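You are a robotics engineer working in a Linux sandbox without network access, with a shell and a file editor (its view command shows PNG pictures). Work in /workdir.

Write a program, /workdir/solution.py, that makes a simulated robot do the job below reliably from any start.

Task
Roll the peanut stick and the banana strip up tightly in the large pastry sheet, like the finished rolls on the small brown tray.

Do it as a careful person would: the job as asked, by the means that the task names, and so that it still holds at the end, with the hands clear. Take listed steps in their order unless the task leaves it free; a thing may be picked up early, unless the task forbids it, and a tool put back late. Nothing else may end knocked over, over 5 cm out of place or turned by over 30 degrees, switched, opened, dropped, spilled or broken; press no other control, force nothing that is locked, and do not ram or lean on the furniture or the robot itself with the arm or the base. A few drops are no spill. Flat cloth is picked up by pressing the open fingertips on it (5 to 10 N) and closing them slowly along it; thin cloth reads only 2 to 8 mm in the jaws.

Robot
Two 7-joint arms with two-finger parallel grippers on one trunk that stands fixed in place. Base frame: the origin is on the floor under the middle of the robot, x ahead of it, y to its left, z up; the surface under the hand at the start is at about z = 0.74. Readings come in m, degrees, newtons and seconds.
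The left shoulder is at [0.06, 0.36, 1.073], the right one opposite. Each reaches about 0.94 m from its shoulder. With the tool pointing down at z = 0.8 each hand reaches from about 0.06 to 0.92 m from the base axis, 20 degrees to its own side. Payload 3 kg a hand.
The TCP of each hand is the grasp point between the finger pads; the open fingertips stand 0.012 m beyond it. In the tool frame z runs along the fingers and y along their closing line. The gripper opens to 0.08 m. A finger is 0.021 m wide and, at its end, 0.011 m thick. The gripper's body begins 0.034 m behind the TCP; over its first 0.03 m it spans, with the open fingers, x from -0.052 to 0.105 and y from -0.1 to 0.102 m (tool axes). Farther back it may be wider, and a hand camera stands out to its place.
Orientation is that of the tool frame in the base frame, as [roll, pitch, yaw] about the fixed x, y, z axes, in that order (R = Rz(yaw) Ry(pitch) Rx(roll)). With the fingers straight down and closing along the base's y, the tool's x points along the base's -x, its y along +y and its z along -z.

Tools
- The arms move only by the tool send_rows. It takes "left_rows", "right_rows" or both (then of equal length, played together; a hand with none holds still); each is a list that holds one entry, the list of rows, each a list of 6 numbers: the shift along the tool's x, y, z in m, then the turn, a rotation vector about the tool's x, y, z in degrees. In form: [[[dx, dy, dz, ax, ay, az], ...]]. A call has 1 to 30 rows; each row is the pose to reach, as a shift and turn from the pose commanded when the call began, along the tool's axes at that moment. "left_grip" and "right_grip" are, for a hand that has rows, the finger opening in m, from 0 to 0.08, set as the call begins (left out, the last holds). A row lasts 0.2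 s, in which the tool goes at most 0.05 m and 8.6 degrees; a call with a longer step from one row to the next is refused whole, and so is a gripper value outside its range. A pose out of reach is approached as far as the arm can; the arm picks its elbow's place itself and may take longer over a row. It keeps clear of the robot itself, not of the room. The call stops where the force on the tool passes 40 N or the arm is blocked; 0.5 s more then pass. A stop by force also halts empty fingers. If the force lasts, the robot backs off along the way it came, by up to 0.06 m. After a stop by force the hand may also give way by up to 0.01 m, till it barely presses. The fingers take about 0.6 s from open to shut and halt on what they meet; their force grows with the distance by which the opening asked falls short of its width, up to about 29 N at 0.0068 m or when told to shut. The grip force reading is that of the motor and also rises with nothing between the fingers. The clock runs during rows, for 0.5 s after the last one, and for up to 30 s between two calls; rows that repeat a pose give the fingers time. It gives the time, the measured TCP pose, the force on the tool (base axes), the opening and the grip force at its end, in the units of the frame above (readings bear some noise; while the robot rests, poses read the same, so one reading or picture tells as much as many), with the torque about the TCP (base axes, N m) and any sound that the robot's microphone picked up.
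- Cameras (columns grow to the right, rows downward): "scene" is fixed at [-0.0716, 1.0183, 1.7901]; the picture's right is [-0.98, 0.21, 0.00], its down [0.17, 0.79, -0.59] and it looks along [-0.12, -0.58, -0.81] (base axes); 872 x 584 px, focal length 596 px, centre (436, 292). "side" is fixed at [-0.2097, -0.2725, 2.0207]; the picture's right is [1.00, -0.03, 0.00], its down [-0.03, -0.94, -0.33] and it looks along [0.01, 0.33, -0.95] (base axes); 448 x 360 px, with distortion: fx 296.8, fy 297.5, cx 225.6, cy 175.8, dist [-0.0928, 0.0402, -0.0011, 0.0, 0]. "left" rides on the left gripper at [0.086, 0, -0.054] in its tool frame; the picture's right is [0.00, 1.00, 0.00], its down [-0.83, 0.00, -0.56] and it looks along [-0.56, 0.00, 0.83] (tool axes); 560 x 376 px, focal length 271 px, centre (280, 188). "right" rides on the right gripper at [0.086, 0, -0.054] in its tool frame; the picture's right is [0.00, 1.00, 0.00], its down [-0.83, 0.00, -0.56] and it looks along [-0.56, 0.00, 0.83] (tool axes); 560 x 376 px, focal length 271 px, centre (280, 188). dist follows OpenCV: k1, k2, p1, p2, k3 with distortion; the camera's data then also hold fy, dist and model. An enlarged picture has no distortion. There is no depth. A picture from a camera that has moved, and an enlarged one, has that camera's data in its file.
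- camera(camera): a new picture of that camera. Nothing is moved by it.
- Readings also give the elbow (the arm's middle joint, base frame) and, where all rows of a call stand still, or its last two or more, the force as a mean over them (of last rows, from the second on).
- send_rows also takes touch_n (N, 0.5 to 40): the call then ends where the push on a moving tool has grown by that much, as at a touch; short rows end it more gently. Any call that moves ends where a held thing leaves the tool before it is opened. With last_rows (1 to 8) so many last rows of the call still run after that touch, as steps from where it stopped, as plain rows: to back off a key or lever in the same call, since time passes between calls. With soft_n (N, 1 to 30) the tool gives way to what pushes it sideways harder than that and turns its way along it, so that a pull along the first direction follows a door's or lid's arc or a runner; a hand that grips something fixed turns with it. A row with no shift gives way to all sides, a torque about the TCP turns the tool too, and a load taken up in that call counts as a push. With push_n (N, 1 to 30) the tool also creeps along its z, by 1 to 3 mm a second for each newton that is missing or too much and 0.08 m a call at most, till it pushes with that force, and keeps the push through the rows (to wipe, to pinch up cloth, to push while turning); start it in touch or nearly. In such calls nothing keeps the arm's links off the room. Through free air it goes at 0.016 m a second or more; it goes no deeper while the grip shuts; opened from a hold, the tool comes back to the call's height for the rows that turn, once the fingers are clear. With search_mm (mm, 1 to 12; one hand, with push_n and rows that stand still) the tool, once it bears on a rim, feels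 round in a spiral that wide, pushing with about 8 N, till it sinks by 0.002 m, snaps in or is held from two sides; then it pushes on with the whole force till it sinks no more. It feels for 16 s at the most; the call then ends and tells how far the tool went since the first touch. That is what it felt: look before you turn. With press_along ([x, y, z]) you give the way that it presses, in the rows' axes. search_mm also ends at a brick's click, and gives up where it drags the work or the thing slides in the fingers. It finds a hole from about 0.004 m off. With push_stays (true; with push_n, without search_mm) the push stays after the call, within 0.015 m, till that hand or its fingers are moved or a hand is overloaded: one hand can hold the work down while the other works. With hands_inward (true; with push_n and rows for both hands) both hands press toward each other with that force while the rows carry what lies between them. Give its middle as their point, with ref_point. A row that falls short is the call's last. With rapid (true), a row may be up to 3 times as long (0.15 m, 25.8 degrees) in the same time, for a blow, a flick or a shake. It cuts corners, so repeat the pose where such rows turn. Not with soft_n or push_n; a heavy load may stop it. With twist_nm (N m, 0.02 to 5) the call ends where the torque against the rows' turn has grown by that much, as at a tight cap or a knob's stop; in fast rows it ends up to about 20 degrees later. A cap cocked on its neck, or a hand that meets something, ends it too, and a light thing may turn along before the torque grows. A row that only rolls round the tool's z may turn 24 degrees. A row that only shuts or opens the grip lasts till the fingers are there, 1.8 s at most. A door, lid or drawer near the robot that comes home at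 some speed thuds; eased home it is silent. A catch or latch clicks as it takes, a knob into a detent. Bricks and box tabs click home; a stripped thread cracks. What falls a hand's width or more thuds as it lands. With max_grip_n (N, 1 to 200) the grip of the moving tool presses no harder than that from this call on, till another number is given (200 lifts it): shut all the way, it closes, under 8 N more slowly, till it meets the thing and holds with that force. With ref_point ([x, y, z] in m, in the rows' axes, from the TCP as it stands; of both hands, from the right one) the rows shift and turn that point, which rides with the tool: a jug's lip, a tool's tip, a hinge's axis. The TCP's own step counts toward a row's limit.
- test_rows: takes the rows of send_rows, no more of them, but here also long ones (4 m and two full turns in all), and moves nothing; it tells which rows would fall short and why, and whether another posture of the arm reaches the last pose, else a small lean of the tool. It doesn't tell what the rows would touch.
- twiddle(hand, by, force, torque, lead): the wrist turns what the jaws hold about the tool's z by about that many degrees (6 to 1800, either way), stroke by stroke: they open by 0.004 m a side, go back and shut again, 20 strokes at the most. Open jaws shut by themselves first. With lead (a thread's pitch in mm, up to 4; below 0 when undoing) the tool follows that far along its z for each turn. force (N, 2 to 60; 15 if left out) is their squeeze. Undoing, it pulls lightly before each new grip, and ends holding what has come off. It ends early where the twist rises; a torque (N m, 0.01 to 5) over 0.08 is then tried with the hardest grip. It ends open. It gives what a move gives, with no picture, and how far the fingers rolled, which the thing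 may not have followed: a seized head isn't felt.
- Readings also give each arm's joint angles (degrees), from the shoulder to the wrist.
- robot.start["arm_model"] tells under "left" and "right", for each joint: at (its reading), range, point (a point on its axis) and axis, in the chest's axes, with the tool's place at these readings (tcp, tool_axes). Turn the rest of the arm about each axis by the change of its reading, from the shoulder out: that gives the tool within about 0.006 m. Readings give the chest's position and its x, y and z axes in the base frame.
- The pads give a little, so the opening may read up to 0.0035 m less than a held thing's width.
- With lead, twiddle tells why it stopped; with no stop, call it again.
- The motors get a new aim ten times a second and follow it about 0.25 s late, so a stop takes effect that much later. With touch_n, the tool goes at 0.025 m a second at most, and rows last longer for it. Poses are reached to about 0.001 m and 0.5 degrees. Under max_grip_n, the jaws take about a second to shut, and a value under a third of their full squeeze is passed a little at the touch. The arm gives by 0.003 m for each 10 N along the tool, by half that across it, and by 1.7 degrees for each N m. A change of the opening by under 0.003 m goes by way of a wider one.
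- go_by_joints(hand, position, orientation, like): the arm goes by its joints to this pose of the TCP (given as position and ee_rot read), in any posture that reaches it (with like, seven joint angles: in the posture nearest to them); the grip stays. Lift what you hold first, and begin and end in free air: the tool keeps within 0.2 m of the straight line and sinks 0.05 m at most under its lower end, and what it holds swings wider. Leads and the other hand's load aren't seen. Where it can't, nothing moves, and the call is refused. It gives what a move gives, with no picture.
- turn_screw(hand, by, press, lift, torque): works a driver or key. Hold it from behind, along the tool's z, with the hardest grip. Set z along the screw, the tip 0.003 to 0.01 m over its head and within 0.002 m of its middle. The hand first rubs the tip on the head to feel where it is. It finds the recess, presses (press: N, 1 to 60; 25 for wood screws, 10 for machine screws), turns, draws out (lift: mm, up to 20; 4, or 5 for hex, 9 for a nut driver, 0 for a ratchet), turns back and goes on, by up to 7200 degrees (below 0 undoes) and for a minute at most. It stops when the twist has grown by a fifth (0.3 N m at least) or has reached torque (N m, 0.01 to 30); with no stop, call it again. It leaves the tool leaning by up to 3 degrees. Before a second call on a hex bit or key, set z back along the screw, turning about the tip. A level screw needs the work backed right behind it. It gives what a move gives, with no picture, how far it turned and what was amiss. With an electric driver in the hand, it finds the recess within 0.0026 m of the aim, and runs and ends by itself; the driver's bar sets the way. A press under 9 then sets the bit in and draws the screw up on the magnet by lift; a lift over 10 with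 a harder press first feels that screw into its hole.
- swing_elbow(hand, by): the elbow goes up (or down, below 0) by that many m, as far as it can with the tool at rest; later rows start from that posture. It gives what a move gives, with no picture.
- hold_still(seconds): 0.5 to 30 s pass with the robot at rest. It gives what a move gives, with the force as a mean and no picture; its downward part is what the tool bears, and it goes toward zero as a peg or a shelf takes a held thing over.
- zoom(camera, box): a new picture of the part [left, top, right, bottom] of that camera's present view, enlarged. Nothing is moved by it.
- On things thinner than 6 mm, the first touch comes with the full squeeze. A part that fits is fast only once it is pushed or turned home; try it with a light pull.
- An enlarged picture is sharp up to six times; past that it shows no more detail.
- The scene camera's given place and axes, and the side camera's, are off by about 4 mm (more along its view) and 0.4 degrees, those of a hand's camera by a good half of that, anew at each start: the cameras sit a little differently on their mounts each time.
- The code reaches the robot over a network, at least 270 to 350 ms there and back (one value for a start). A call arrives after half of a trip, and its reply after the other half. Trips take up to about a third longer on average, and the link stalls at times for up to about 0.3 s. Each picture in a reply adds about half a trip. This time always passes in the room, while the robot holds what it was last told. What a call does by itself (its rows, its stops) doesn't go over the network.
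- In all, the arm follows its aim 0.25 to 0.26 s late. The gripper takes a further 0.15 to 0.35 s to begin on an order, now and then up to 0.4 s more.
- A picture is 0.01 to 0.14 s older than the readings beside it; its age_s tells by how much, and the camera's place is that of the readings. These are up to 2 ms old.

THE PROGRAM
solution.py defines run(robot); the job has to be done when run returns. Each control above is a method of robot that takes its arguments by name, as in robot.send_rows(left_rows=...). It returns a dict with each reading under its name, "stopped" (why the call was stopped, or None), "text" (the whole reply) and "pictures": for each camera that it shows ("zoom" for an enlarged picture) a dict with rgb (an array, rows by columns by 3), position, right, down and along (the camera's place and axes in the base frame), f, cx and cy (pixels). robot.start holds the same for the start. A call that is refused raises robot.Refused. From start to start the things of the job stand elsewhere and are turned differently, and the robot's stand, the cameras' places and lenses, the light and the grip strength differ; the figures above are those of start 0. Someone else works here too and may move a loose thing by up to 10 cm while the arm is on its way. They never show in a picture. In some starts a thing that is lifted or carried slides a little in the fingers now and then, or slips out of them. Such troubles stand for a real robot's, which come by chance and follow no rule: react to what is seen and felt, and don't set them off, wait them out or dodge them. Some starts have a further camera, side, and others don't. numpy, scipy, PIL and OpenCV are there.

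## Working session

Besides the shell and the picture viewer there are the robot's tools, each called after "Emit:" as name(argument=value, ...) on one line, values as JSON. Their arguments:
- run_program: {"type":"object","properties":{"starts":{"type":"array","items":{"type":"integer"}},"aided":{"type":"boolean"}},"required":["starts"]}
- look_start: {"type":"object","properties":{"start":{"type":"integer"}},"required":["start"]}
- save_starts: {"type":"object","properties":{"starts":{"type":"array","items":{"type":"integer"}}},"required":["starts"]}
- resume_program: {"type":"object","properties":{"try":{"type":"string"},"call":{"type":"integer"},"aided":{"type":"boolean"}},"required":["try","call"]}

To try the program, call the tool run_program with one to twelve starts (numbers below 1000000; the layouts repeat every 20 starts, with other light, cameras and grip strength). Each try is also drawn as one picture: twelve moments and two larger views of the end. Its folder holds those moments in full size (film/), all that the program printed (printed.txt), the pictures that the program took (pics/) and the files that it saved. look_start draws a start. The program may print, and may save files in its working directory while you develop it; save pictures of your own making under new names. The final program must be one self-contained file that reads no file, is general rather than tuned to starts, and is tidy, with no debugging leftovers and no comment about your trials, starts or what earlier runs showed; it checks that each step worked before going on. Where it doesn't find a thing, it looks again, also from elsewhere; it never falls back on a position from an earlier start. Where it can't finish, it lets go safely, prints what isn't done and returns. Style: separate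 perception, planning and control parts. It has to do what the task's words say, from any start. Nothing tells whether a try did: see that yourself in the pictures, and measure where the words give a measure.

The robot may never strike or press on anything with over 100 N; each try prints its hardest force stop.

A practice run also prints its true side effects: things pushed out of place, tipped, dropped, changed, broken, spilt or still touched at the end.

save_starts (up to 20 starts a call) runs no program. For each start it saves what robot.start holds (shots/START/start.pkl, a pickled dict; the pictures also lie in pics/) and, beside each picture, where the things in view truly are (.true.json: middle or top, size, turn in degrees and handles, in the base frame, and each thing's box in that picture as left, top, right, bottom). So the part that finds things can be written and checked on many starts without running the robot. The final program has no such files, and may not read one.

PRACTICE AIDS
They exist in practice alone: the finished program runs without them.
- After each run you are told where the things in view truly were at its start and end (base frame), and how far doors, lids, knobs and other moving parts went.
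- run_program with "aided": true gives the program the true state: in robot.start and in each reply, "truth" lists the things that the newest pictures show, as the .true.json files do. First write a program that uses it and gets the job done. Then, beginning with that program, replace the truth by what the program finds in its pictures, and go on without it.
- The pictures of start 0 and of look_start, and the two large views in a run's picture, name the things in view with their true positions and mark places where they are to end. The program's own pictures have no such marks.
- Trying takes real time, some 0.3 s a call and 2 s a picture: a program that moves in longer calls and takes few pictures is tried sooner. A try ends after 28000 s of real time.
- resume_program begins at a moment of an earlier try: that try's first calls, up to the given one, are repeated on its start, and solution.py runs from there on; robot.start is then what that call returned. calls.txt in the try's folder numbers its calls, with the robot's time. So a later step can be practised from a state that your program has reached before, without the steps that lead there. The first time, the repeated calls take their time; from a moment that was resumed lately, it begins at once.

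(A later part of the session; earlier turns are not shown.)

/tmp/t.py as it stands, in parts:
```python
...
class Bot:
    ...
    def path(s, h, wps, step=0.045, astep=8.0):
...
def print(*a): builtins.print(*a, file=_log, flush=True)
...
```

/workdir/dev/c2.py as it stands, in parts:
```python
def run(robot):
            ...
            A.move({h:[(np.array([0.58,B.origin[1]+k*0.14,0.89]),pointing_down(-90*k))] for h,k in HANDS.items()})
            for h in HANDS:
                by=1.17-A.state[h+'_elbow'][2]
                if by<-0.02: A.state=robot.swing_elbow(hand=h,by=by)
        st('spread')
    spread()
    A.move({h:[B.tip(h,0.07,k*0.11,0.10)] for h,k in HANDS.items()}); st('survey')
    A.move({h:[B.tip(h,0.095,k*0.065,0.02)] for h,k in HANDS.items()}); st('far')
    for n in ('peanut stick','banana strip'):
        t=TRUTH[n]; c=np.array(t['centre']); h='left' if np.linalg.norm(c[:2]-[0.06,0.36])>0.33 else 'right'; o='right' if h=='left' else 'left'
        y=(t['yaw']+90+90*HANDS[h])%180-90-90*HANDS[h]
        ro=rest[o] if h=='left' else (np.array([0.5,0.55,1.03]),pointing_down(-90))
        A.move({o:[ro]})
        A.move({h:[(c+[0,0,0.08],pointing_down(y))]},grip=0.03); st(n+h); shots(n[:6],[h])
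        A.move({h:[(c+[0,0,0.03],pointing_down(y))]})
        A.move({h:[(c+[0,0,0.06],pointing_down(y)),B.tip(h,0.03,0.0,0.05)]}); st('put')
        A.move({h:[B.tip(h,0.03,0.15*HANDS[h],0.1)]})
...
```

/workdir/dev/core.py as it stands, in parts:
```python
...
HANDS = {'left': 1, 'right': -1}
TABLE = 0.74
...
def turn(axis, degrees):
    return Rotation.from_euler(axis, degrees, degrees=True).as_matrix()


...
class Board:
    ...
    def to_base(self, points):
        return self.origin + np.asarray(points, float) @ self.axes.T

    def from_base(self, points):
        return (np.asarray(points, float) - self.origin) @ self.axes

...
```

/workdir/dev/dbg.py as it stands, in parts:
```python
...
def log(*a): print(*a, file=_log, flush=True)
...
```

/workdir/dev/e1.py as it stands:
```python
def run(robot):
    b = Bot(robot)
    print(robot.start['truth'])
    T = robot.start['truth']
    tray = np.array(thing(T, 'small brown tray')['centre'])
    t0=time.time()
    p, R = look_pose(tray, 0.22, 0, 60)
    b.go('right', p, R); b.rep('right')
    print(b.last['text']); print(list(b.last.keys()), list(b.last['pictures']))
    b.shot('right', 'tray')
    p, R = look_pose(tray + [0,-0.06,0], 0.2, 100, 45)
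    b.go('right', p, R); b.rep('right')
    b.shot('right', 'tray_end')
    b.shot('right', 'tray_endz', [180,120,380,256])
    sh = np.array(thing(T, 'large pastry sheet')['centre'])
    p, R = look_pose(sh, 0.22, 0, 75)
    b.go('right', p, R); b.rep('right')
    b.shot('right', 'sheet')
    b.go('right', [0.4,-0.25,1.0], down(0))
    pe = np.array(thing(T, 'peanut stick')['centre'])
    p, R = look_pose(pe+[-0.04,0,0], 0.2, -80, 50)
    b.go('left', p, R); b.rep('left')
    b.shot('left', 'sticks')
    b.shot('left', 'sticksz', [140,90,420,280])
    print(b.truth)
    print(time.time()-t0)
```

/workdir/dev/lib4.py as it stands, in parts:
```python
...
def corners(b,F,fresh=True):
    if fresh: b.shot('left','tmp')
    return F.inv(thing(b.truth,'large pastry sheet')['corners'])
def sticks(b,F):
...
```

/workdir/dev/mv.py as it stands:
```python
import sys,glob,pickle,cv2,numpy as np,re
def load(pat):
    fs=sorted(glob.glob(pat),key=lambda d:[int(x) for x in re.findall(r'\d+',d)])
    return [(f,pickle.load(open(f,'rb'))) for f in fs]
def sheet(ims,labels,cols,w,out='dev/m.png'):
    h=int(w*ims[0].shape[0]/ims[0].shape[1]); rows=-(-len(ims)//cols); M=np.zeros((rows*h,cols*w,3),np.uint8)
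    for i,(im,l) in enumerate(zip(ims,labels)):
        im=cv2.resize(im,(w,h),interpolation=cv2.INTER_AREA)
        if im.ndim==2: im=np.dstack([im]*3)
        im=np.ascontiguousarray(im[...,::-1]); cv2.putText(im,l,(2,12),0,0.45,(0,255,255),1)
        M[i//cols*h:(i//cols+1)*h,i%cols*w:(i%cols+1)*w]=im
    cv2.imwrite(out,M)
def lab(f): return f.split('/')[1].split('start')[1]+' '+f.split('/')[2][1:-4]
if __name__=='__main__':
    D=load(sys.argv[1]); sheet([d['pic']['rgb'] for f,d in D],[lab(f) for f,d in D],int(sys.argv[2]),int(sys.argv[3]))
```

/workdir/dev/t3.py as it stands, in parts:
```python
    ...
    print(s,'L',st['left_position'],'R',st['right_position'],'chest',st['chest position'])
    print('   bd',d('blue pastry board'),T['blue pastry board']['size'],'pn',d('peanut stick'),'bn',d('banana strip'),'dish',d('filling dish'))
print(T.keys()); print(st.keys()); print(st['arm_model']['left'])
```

View /workdir/dev/m.png

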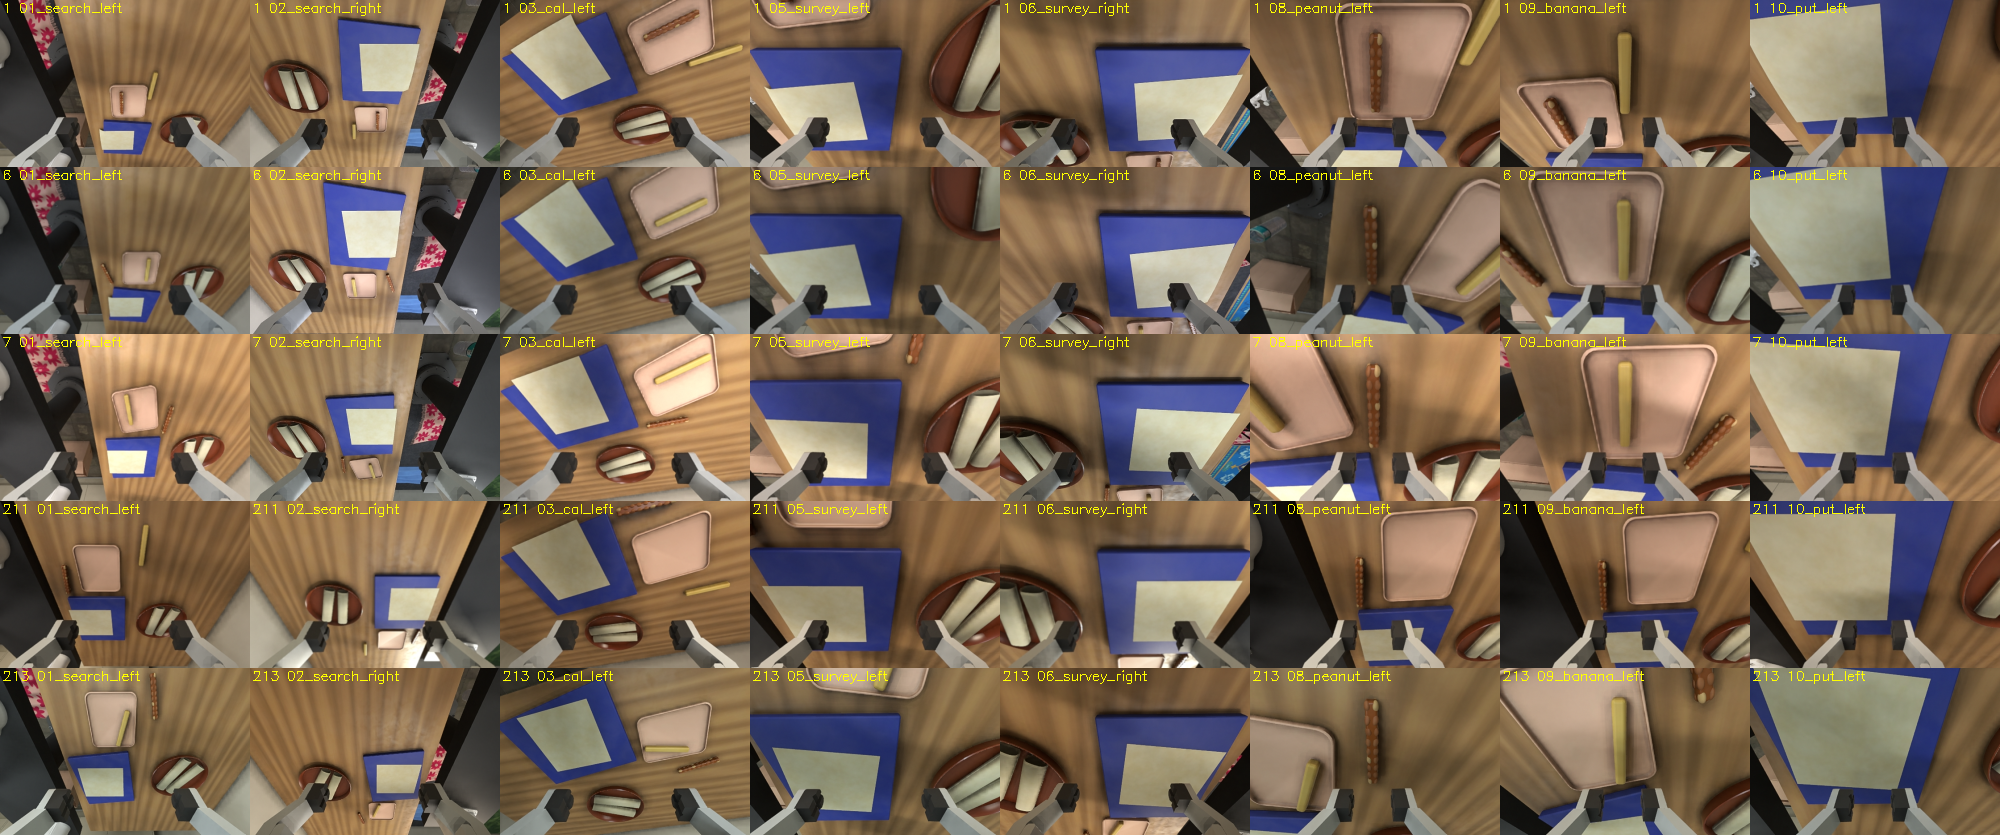

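View /workdir/dev/m2.png

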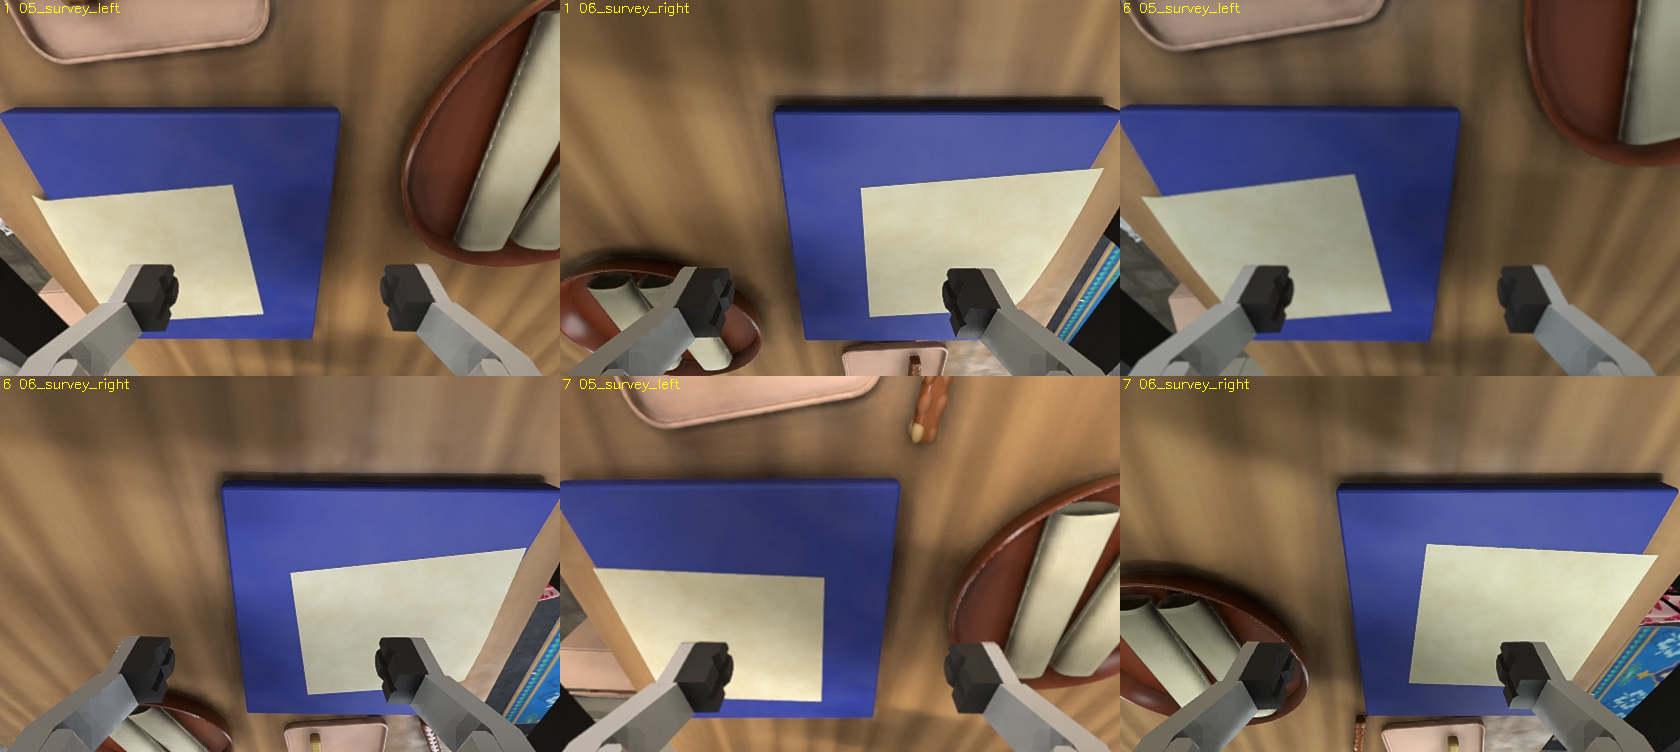

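```bash
cd /workdir; cat > dev/per.py <<'E'


class View:
    def __init__(self, picture, mount=np.zeros(6)):
        self.picture = picture
        self.rgb = picture['rgb'].astype(np.float32)
        axes = np.array([picture['right'], picture['down'], picture['along']], float).T
        self.position = np.array(picture['position'], float) + axes @ mount[:3]
        self.axes = axes @ Rotation.from_rotvec(mount[3:]).as_matrix()
        self.focal, self.centre = picture['f'], np.array([picture['cx'], picture['cy']]) - 0.5

    def pixels(self, points):
        local = (np.asarray(points) - self.position) @ self.axes
        return self.centre + self.focal * local[..., :2] / np.maximum(local[..., 2:], 1e-3)

    def on_plane(self, pixels, z):
        flat = (np.asarray(pixels) - self.centre) / self.focal
        rays = flat @ self.axes[:, :2].T + self.axes[:, 2]
        return self.position + rays * (z - self.position[2]) / np.minimum(rays[..., 2:], -1e-3)

    def colours(self, points):
        at = self.pixels(points).astype(np.float32)
        return cv2.remap(self.rgb, at[..., 0], at[..., 1], cv2.INTER_LINEAR, borderValue=(np.nan,) * 3)


def blueness(rgb):
    return (rgb[..., 2] - rgb[..., 0]) / (rgb[..., 2] + rgb[..., 0] + 10)


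def outline_points(view, board, reach):
    found = []
    eye = board.from_base(view.position)
    half = np.array([board.depth, board.width]) / 2
    across = np.arange(-reach, reach, 0.0002)
    for axis in (0, 1):
        for sign in (-1, 1):
            if sign * eye[axis] > half[axis] - 0.003:
                continue
            along = np.arange(-half[1 - axis] + 0.012, half[1 - axis] - 0.012, 0.005)
            grid = np.zeros((len(along), len(across), 3))
            grid[..., axis] = sign * (half[axis] + across)
            grid[..., 1 - axis] = along[:, None]
            points = board.to_base(grid)
            for row, rgb in zip(points, view.colours(points)):
                inner, outer = rgb[:8].mean(0), rgb[-8:].mean(0)
                if np.isnan(rgb).any() or blueness(inner) < 0.15 or blueness(outer) > -0.1:
                    continue
                level = rgb[:, 2] - rgb[:, 0]
                share = np.clip((level - level[-8:].mean()) / (level[:8].mean() - level[-8:].mean()), 0, 1)
                index = np.argmax(share < 0.5)
                if np.mean(share[:index] > 0.7) < 0.6 or np.mean(share[index:] < 0.3) < 0.6:
                    continue
                found.append([*view.pixels(row[index - 1:index + 1].mean(0)), axis, sign])
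    return np.array(found).reshape(-1, 4)


def outline_errors(view, board, points):
    local = board.from_base(view.on_plane(points[:, :2], board.origin[2]))
    axis, sign = points[:, 2].astype(int), points[:, 3]
    return sign * local[np.arange(len(local)), axis] - np.array([board.depth, board.width])[axis] / 2
E
cat > dev/t4.py <<'E'
import sys; sys.path.insert(0,'dev')
from mv import *
exec(open('dev/core.py').read()+open('dev/per.py').read())
np.set_printoptions(precision=2,suppress=True,linewidth=200)
for run in sorted(glob.glob('runs/01[89]_*')):
    D=load(run+'/v*.pkl'); bd=D[-1][1]['truth']['blue pastry board']; B=Board(*bd['centre'][:2],0.756,bd['yaw']+90,0.22,0.28)
    for h in HANDS:
        obs=[(d,outline_points(View(d['pic']),B,0.008)) for f,d in D if d['hand']==h]
        def res(m): return np.r_[np.concatenate([outline_errors(View(d['pic'],m[:6]*1e-3),B,p)*1e3-m[6] for d,p in obs]),m[:6]/10]
        r=least_squares(res,np.zeros(7),loss='soft_l1',f_scale=0.3)
        d,p=[o for o in obs if o[0]['tag']=='survey'][0]; e=outline_errors(View(d['pic']),B,p)*1e3
        print(run[5:],h[0],'mount',r.x,'mad',np.median(abs(r.fun)).round(2),'raw far/near',np.array([np.median(e[(p[:,2]==0)&(p[:,3]==s)]) for s in (1,-1)]),len(r.fun))
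print(bd)
E
python3 dev/t4.py 2>&1 | grep -v -i warn
```

```text
  return _methods._mean(a, axis=axis, dtype=dtype,
  ret = ret.dtype.type(ret / rcount)
018_start0 l mount [ 1.58 -2.27 -2.78  0.3   3.03  7.13 -0.43] mad 0.32 raw far/near [-2.49  2.5 ] 533
018_start0 r mount [ 3.41 -0.83 -0.4  -1.87 -5.4   1.94 -0.8 ] mad 0.29 raw far/near [ 0.88 -2.75] 351
018_start1 l mount [ 0.56  0.57 -0.9   2.58  0.5   0.99 -1.1 ] mad 0.32 raw far/near [-1.73 -1.53] 487
018_start1 r mount [ 2.48 -3.69  0.14 -9.94 -2.69 -1.18 -1.36] mad 0.15 raw far/near [ 0.72 -1.15] 297
018_start2 l mount [-0.37 -0.23  2.18 -0.55  0.37  1.84 -0.79] mad 0.37 raw far/near [0.08 2.68] 512
018_start2 r mount [ 3.52  1.18 -3.2  -4.64 -9.42  0.59 -0.55] mad 0.12 raw far/near [-0.6 -5.5] 228
018_start3 l mount [ 1.51 -1.02 -0.83 -1.63 -1.12 -4.85 -1.01] mad 0.22 raw far/near [-2.33 -0.49] 656
018_start3 r mount [ 1.87  2.35  6.82  4.72  2.09 -5.14 -0.6 ] mad 0.16 raw far/near [3.48 2.89] 302
018_start4 l mount [-1.46  1.52  5.4   0.35  1.17  1.55 -1.11] mad 0.31 raw far/near [1.11 1.33] 611
018_start4 r mount [ 1.71  0.81 -1.95  1.98 -0.06  6.18 -1.28] mad 0.15 raw far/near [-0.23 -6.1 ] 242
018_start5 l mount [ 2.54  1.88  3.92 -0.17  1.1  -2.92 -0.91] mad 0.2 raw far/near [-3.3   4.51] 514
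018_start5 r mount [-2.68  2.95 -5.02 -1.75  5.63 -0.45 -0.39] mad 0.09 raw far/near [-2.91 -5.91] 150
018_start6 l mount [ 1.12 -0.26 -0.83  0.44  1.35 -2.3  -0.93] mad 0.21 raw far/near [-2.51 -0.9 ] 494
018_start6 r mount [ 3.13  3.96 -1.72  4.66 -5.25 -4.18 -0.96] mad 0.14 raw far/near [ 0.49 -5.52] 283
018_start7 l mount [ 1.25  1.19  4.13  0.26 -1.3  -1.65 -1.64] mad 0.41 raw far/near [-1.71  2.68] 492
018_start7 r mount [ 2.59 -1.2  -1.59 -1.08 -1.9   6.19 -1.28] mad 0.12 raw far/near [ 0.31 -5.14] 298
018_start8 l mount [-0.06  0.03 -1.06  0.21 -1.09  5.15 -0.96] mad 0.32 raw far/near [-0.27 -2.51] 688
018_start8 r mount [ 2.58 -0.03 -1.66  0.03  0.13 -0.73 -1.47] mad 0.11 raw far/near [0.88  nan] 263
018_start9 l mount [ 0.64  1.46  1.32  2.17 -0.76 -4.5  -0.96] mad 0.29 raw far/near [-1.39 -1.19] 559
018_start9 r mount [-0.92  3.97 -3.05  0.91  5.53 -2.4  -0.01] mad 0.08 raw far/near [-0.3  -5.69] 121
019_start210 l mount [-1.5   2.2   1.13  1.69  0.87 -6.05 -1.19] mad 0.22 raw far/near [-0.19 -3.48] 479
019_start210 r mount [-0.86  4.97  2.13  4.09  1.29  0.33 -0.84] mad 0.23 raw far/near [-1.1   1.44] 258
019_start211 l mount [ 1.13 -0.62 -2.38 -0.42  1.8  -3.14 -0.66] mad 0.25 raw far/near [-2.9  -0.03] 578
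019_start211 r mount [-2.26  0.11  1.4   2.6   3.05 -0.42 -0.14] mad 0.13 raw far/near [-1.23  1.78] 224
019_start212 l mount [ 1.29  1.93  2.88 -0.05 -1.17  1.81 -1.13] mad 0.26 raw far/near [-1.49  1.28] 488
019_start212 r mount [ 1.48 -3.33  3.97 -2.92 -5.67  3.46 -2.17] mad 0.15 raw far/near [-1.3   3.07] 172
019_start213 l mount [ 2.06 -0.5   5.7   0.08  0.1  11.69 -0.14] mad 0.21 raw far/near [-0.51   nan] 277
019_start213 r mount [ 2.79  0.14 -1.54 -0.64 -3.83  4.16 -1.7 ] mad 0.28 raw far/near [-0.71 -5.92] 267
019_start214 l mount [-0.35  2.33  1.94  0.43  3.25 -2.62 -0.68] mad 0.24 raw far/near [-1.28  1.68] 494
019_start214 r mount [ 0.03  1.77  1.26  4.96 -1.9  -1.77 -1.41] mad 0.18 raw far/near [-1.3   0.52] 287
019_start215 l mount [-3.09  1.49 -4.01  2.65  4.21  3.95 -0.7 ] mad 0.14 raw far/near [ 0.71 -5.69] 555
019_start215 r mount [ 0.68  2.1  -1.   -0.23 -0.51  0.15 -1.  ] mad 0.1 raw far/near [-0.91 -3.9 ] 290
019_start216 l mount [ 0.56  2.27  0.27 -0.06 -2.51 -3.44 -0.87] mad 0.18 raw far/near [-1.27 -1.88] 482
019_start216 r mount [ 1.02  0.22 -0.84  6.24 -0.38 -2.56 -0.54] mad 0.12 raw far/near [ 0.71 -1.48] 306
019_start217 l mount [-1.38  0.5   0.63 -1.01  2.92 -1.33 -0.47] mad 0.23 raw far/near [-0.3  -0.87] 506
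019_start217 r mount [ 1.2  -1.4   2.17  1.98 -0.1   0.17 -0.81] mad 0.13 raw far/near [ 0.91 -0.12] 263
019_start218 l mount [ 4.38 -0.24  2.66 -0.42 -0.43  1.79 -1.54] mad 0.24 raw far/near [-5.05  4.72] 459
019_start218 r mount [ 1.77  2.46 -1.48  6.25  0.63 -3.47 -0.37] mad 0.24 raw far/near [ 1.89 -3.48] 290
019_start219 l mount [-0.82  2.8   5.58 -1.88  0.78  4.62 -0.8 ] mad 0.23 raw far/near [0.7  2.11] 598
019_start219 r mount [-0.47  0.7  -2.91  1.6  -4.54  6.3  -1.02] mad 0.14 raw far/near [-3.5  -3.71] 331
{'name': 'blue pastry board', 'centre': [0.473, -0.04, 0.748], 'size': [0.28, 0.22, 0.016], 'yaw': -90.0, 'tilt': 0, 'foot_top_z': [0.74, 0.756]}
```

```bash
cd /workdir; cat > dev/t5.py <<'E'
import sys; sys.path.insert(0,'dev')
from mv import *
exec(open('dev/core.py').read()+open('dev/per.py').read())
np.set_printoptions(precision=2,suppress=True,linewidth=220)
def feat(c): c=c.reshape(-1,3)+4; c=c[~np.isnan(c[:,0])]; return np.nanmedian(np.c_[np.log(c[:,0]/c[:,1]),np.log(c[:,1]/c[:,2]),np.log(c[:,1])],0)
def patch(v,c,yaw,l,w,z,off=0):
    a,b=np.meshgrid(np.linspace(-l,l,20),np.linspace(-w,w,5)+off); R=turn('z',yaw)
    return v.colours(np.array([c[0],c[1],z])+np.dstack([a,b,0*a])@R.T)
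for f,d in load('runs/01[89]_*/v*sticks*.pkl'):
    v=View(d['pic']); T=d['truth']; s=T['large pastry sheet']; bd=T['blue pastry board']
    wood=feat(patch(v,[bd['centre'][0]+0.2,bd['centre'][1]+0.35],0,0.05,0.05,0.74))
    o=[wood]
    for n in ('peanut stick','banana strip'): t=T[n]; o.append(feat(patch(v,t['centre'],t['yaw'],0.05,0.003,t['centre'][2]+0.004))-wood)
    t=T['filling dish']; o.append(feat(patch(v,t['centre'],t['yaw'],0.06,0.05,0.744))-wood)
    t=T['small brown tray']; o.append(feat(patch(v,t['centre'],t['yaw'],0.03,0.005,0.745,-0.07))-wood)
    o.append(feat(patch(v,s['centre'],0,0.05,0.05,0.756))-wood)
    o.append(feat(patch(v,np.array(bd['centre'])+[0,0.125,0],0,0.05,0.005,0.756))-wood)
    print(lab(f)[:3],*o)
print('wood, peanut, banana, dish, tray, sheet, blue')
E
python3 dev/t5.py 2>&1 | grep -v -i warn
```

```text
0 0 [0.29 0.44 4.87] [ 0.24  0.12 -0.48] [-0.09  0.16  0.25] [-0.05 -0.24  0.24] [ 0.39 -0.02 -0.8 ] [-0.22 -0.22  0.49] [-0.39 -1.09 -0.78]
1 0 [0.27 0.41 4.71] [ 0.26  0.21 -0.63] [-0.11  0.17  0.26] [-0.04 -0.22  0.16] [ 0.38 -0.02 -0.69] [-0.23 -0.23  0.63] [-0.41 -1.14 -0.44]
2 0 [0.27 0.41 4.77] [ 0.28  0.23 -0.61] [-0.1   0.18  0.22] [-0.05 -0.24  0.21] [ 0.36 -0.05 -0.74] [-0.23 -0.24  0.51] [-0.41 -1.12 -0.71]
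3 0 [0.28 0.44 4.68] [ 0.25  0.22 -0.58] [-0.1   0.18  0.29] [-0.05 -0.23  0.22] [ 0.05 -0.16 -0.79] [-0.23 -0.23  0.52] [-0.41 -1.12 -0.68]
4 0 [0.26 0.45 4.82] [ 0.26  0.18 -0.48] [-0.11  0.16  0.32] [-0.05 -0.22  0.18] [ 0.17 -0.19 -1.05] [-0.23 -0.23  0.44] [-0.41 -1.11 -0.75]
5 0 [0.24 0.38 4.76] [ 0.23  0.12 -0.52] [-0.09  0.18  0.19] [-0.03 -0.21  0.17] [-0.17 -0.31 -0.98] [-0.22 -0.23  0.54] [-0.4  -1.11 -0.66]
6 0 [0.22 0.37 4.62] [ 0.19  0.03 -0.45] [-0.1   0.19  0.15] [-0.05 -0.21  0.2 ] [ 0.37 -0.04 -0.77] [-0.23 -0.22  0.61] [-0.43 -1.14 -0.43]
7 0 [0.28 0.4  5.05] [ 0.25  0.17 -0.55] [-0.11  0.17  0.28] [-0.06 -0.22  0.25] [ 0.29 -0.11 -0.75] [-0.28 -0.26  0.5 ] [-0.4  -1.08 -0.71]
8 0 [0.25 0.37 4.67] [ 0.31  0.33 -0.6 ] [-0.11  0.19  0.25] [-0.04 -0.23  0.2 ] [ 0.36 -0.06 -0.71] [-0.23 -0.23  0.54] [-0.42 -1.15 -0.69]
9 0 [0.29 0.42 4.81] [ 0.23  0.09 -0.33] [-0.11  0.17  0.26] [-0.05 -0.24  0.29] [ 0.36 -0.05 -0.75] [-0.23 -0.23  0.53] [-0.4  -1.1  -0.72]
210 [0.25 0.41 4.54] [ 0.28  0.28 -0.48] [-0.11  0.19  0.29] [-0.06 -0.24  0.31] [ 0.33 -0.06 -0.71] [-0.23 -0.23  0.58] [-0.43 -1.14 -0.67]
211 [0.3  0.45 4.59] [ 0.23  0.17 -0.44] [-0.12  0.17  0.42] [-0.07 -0.25  0.43] [-0.11 -0.28 -0.67] [-0.23 -0.23  0.55] [-0.42 -1.14 -0.56]
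212 [0.24 0.41 4.8 ] [ 0.31  0.31 -0.52] [-0.1   0.18  0.31] [-0.04 -0.21  0.26] [-0.   -0.24 -0.78] [-0.22 -0.22  0.52] [-0.4  -1.12 -0.71]
213 [0.22 0.41 4.6 ] [ 0.24  0.18 -0.39] [-0.11  0.19  0.37] [-0.06 -0.23  0.3 ] [-0.07 -0.29 -0.68] [-0.24 -0.24  0.52] [-0.43 -1.14 -0.54]
214 [0.29 0.38 4.69] [ 0.27  0.25 -0.5 ] [-0.11  0.19  0.33] [-0.05 -0.2   0.27] [ 0.33 -0.06 -0.7 ] [-0.24 -0.22  0.55] [-0.42 -1.14 -0.64]
215 [0.27 0.44 4.64] [ 0.24  0.12 -0.33] [-0.11  0.19  0.28] [-0.06 -0.23  0.29] [-0.22 -0.37 -0.72] [-0.23 -0.24  0.63] [-0.41 -1.14 -0.59]
216 [0.23 0.42 4.67] [ 0.26  0.24 -0.59] [-0.09  0.18  0.21] [-0.04 -0.24  0.23] [ 0.36 -0.04 -0.67] [-0.23 -0.24  0.73] [-0.43 -1.14 -0.36]
217 [0.28 0.42 4.58] [ 0.3   0.36 -0.51] [-0.12  0.19  0.35] [-0.04 -0.24  0.2 ] [ 0.34 -0.08 -0.73] [-0.24 -0.25  0.6 ] [-0.44 -1.16 -0.64]
218 [0.23 0.42 4.66] [ 0.15  0.01 -0.46] [-0.09  0.15  0.26] [-0.03 -0.21  0.2 ] [-0.22 -0.35 -0.64] [-0.23 -0.22  0.58] [-0.41 -1.1  -0.55]
219 [0.26 0.38 4.67] [ 0.27  0.17 -0.43] [-0.1   0.18  0.24] [-0.05 -0.22  0.2 ] [-0.21 -0.33 -1.26] [-0.23 -0.22  0.6 ] [-0.41 -1.11 -0.71]
wood, peanut, banana, dish, tray, sheet, blue
```

```bash
cd /workdir; cat > dev/per2.py <<'E'


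PALETTE = {'wood': (0.0, 0.0), 'peanut stick': (0.24, 0.18), 'banana strip': (-0.11, 0.18), 'dish': (-0.05, -0.22),
           'tray': (0.35, -0.06), 'sheet': (-0.23, -0.23), 'board': (-0.41, -1.0)}


def chroma(rgb):
    logs = np.log(rgb + 4)
    return logs[..., :2] - logs[..., 1:]


def shares(rgb, wood):
    offsets = chroma(rgb)[..., None, :] - wood - np.array(list(PALETTE.values()))
    distance = np.nan_to_num((offsets ** 2) @ [1.0, 0.6], nan=9.0)
    weight = np.exp(-np.minimum(distance / 0.006, 60))
    weight /= weight.sum(-1, keepdims=True) + np.exp(-10)
    return dict(zip(PALETTE, np.moveaxis(weight.astype(np.float32), -1, 0)))


def wood_tint(view, board):
    angles = np.linspace(0, 2 * np.pi, 200)
    ring = np.stack([np.cos(angles), np.sin(angles)], -1)
    ring /= np.abs(ring).max(-1, keepdims=True)
    points = np.array([np.c_[ring * (board.depth / 2 + gap, board.width / 2 + gap), np.full(200, TABLE - board.origin[2])]
                       for gap in (0.02, 0.03, 0.04)])
    return np.nanmedian(chroma(view.colours(board.to_base(points))), axis=(0, 1))


def find_stick(view, wood, name, around, radius, z, cell=0.0015):
    steps = np.arange(-radius, radius, cell)
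    x, y = np.meshgrid(around[0] + steps, around[1] + steps)
    rgb = view.colours(np.dstack([x, y, np.full_like(x, z)]))
    share = shares(rgb, wood)[name]
    span = np.arange(-0.08, 0.0801, cell)
    dx, dy = np.meshgrid(span, span)
    best = (0.0, None, None)
    for yaw in np.radians(np.arange(0, 180, 5)):
        along, across = np.abs(dx * np.cos(yaw) + dy * np.sin(yaw)), np.abs(dy * np.cos(yaw) - dx * np.sin(yaw))
        core = (along < 0.058) & (across < 0.006)
        rim = (along < 0.078) & (across < 0.02) & ((along > 0.068) | (across > 0.014))
        score = cv2.filter2D(share, -1, (core / core.sum() - rim / rim.sum()).astype(np.float32), borderType=cv2.BORDER_CONSTANT)
        peak = np.unravel_index(score.argmax(), score.shape)
        if score[peak] > best[0]:
            best = (score[peak], np.array([x[peak], y[peak]]), yaw)
    score, middle, yaw = best
    if score < 0.3:
        return None, share, score
    points = np.dstack([x, y])
    for _ in range(3):
        axis = np.array([np.cos(yaw), np.sin(yaw)])
        along, across = (points - middle) @ axis, (points - middle) @ [-axis[1], axis[0]]
        own = (share > 0.5) & (np.abs(along) < 0.07) & (np.abs(across) < 0.013)
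        slope, offset = np.polyfit(along[own], across[own], 1)
        ends = np.percentile(along[own], [1, 99])
        middle = middle + axis * ends.mean() + np.array([-axis[1], axis[0]]) * offset
        yaw += np.arctan(slope)
    return (middle, np.degrees(yaw), ends[1] - ends[0]), share, score
E
cat > dev/t6.py <<'E'
import sys,time; sys.path.insert(0,'dev')
from mv import *
exec(open('dev/core.py').read()+open('dev/per.py').read()+open('dev/per2.py').read())
np.set_printoptions(precision=1,suppress=True,linewidth=220)
ims=[];labs=[]
for run in sorted(glob.glob('runs/01[89]_*')):
    D=load(run+'/v*.pkl'); T=D[-1][1]['truth']; bd=T['blue pastry board']; B=Board(*bd['centre'][:2],0.756,bd['yaw']+90,0.22,0.28)
    wood=np.median([wood_tint(View(d['pic']),B) for f,d in D if d['hand']=='left' and d['tag'] in('cal','survey')],0)
    o=[]
    for n in ('peanut stick','banana strip'):
        t=T[n]
        for tag,ar,rad in (('sticks',B.origin[:2]+[0,0.25],0.33),(n[:6],t['centre'][:2],0.15)):
            v=View([d for f,d in D if d['tag']==tag][0]['pic']); t0=time.time()
            r,sh,sc=find_stick(v,wood,n,ar,rad,0.751,0.002 if rad>0.2 else 0.001)
            ims.append((sh*255).astype(np.uint8)); labs.append(run[-3:]+n[0])
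            if r is None: o.append(f'NONE {sc:.2f}'); continue
            e=(r[0]-t['centre'][:2])@turn('z',t['yaw'])[:2,:2]
            o.append(f"{sc:.2f} {e*1e3} {(r[1]-t['yaw']+90)%180-90:.1f} L{r[2]*1e3:.0f}")
    print(run[9:],(wood*100),' | '.join(o),round(time.time()-t0,2))
sheet(ims,labs,12,165)
E
python3 dev/t6.py 2>&1 | grep -v -i warn
```

```text
start0 [28.6 39.1] 0.76 [ 4.9 -3.2] 1.3 L116 | 0.80 [ 6.4 -2.3] 1.3 L119 | 0.98 [ 2.7 -4.4] 0.4 L117 | 0.98 [ 4.7 -2.1] 0.2 L119 1.59
start1 [26.2 37. ] 0.80 [ 2.  -1.6] 0.4 L114 | 0.87 [ 4.  -1.5] 1.0 L118 | 0.98 [ 2.2 -1.6] 0.3 L119 | 0.97 [ 1.5 -0.9] 0.3 L120 1.58
start2 [25.8 35.8] 0.69 [-0.9 -0.7] -0.1 L117 | 0.84 [ 1.2 -0.9] 0.7 L118 | 0.99 [-1.   0.4] 0.4 L118 | 0.99 [-4.4 -0.9] 0.5 L126 1.59
start3 [27.6 39.4] 0.77 [ 2.6 -2.1] 1.0 L112 | 0.85 [ 5.3 -2.1] 1.5 L118 | 0.98 [-0.4  1.4] -0.2 L119 | 0.97 [-2.6  1. ] 0.3 L120 1.59
start4 [24.7 38.8] 0.88 [ 1.3 -1.2] 1.0 L115 | 0.82 [ 0.4 -2.3] 1.3 L118 | 0.99 [-1.   2.1] -0.7 L118 | 0.99 [2.5 2.1] -0.1 L127 1.58
start5 [23.4 32.9] 0.80 [-2.  -3.2] 1.0 L116 | 0.87 [ 0.8 -3.1] 1.3 L121 | 0.99 [-1.5 -1.7] 0.1 L118 | 0.99 [ 1.1 -2.6] 0.3 L123 1.57
start6 [21.6 33.5] 0.69 [0.9 0.5] -1.8 L112 | 0.85 [ 2.3 -2.4] 0.9 L116 | 1.00 [ 3.5 -1.6] -0.4 L117 | 1.00 [ 5.  -1.6] -0.3 L121 1.55
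start7 [27.3 36.4] 0.88 [-0.9 -1.5] 1.9 L116 | 0.85 [ 0.6 -1. ] 1.1 L117 | 0.99 [-0.7  1.6] -0.4 L118 | 1.00 [-2.9  1.9] -0.1 L124 1.11
start8 [24.  32.6] 0.68 [1.1 0. ] 1.6 L118 | 0.83 [3.6 0.2] 1.3 L119 | 0.98 [-0.2  0.1] 0.5 L122 | 0.98 [ 1.2 -0.4] 0.5 L119 1.21
start9 [28.4 38.7] 0.69 [ 6.5 -0.9] 0.6 L126 | 0.79 [ 1.9 -0.6] 0.9 L113 | 0.99 [-0.3  0.6] -0.3 L116 | 0.99 [-1.1  0.2] -0.1 L121 1.45
start210 [23.5 38.8] 0.68 [-1.5  1.5] -0.3 L115 | 0.80 [-1.   0.8] 0.9 L115 | 0.95 [1. 2.] 0.4 L116 | 0.97 [ 0.4 -0.9] -0.1 L118 1.47
start211 [30.  42.2] 0.79 [-1.2 -1.3] 0.0 L115 | 0.77 [ 0.7 -0.8] -0.2 L116 | 0.98 [ 1.1 -3.4] -0.1 L117 | NONE 0.10 1.12
start212 [24.  36.4] 0.74 [-0.9 -1.6] 0.7 L118 | 0.81 [ 1.6 -1.7] 1.1 L119 | 1.00 [1.  0.4] 0.1 L120 | 1.00 [ 2.  -0.9] 0.0 L122 1.52
start213 [19.2 32.2] 0.86 [ 0.  -0.9] 1.5 L116 | 0.81 [-3.2  1. ] 1.8 L121 | 1.00 [4.1 2.5] 0.6 L121 | 1.00 [ 6.7 -1.9] 0.2 L130 1.42
start214 [27.7 36.2] 0.75 [ 0.4 -1.1] 0.7 L109 | 0.85 [ 0.2 -0.7] 0.9 L119 | 0.98 [-2.4  0.5] -0.2 L118 | 0.99 [-0.   0.2] -0.2 L123 1.45
start215 [26.5 39.7] 0.75 [ 1.  -2.5] 1.4 L113 | 0.77 [ 1.9 -2.1] 1.4 L113 | 1.00 [0. 1.] 0.2 L116 | 1.00 [1.5 2. ] 0.1 L119 1.42
start216 [21.  36.7] 0.77 [3.2 1. ] 1.6 L113 | 0.82 [0.6 1.4] 1.6 L116 | 0.96 [ 3.3 -0.7] 0.4 L120 | 0.93 [2.4 0.1] 0.2 L119 1.42
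start217 [26.9 38. ] 0.60 [-0.1 -0.1] 0.8 L116 | 0.72 [1.8 0.7] 0.7 L120 | 0.98 [0.6 1.2] 0.4 L118 | 0.97 [2.1 0.4] 0.1 L122 1.4
start218 [22.1 36.3] 0.85 [-2.2  3.9] 1.1 L114 | 0.92 [-4.1  3.9] 1.0 L118 | 1.00 [ 3.3 -3.8] 0.5 L118 | 1.00 [ 4.5 -4. ] -0.0 L123 1.4
start219 [23.9 27.5] 0.82 [-4.4  1.7] 1.3 L115 | 0.71 [-2.3  1.9] 2.3 L119 | 1.00 [-2.1  3. ] 0.1 L120 | 1.00 [0.5 0.6] 0.1 L125 1.42
```

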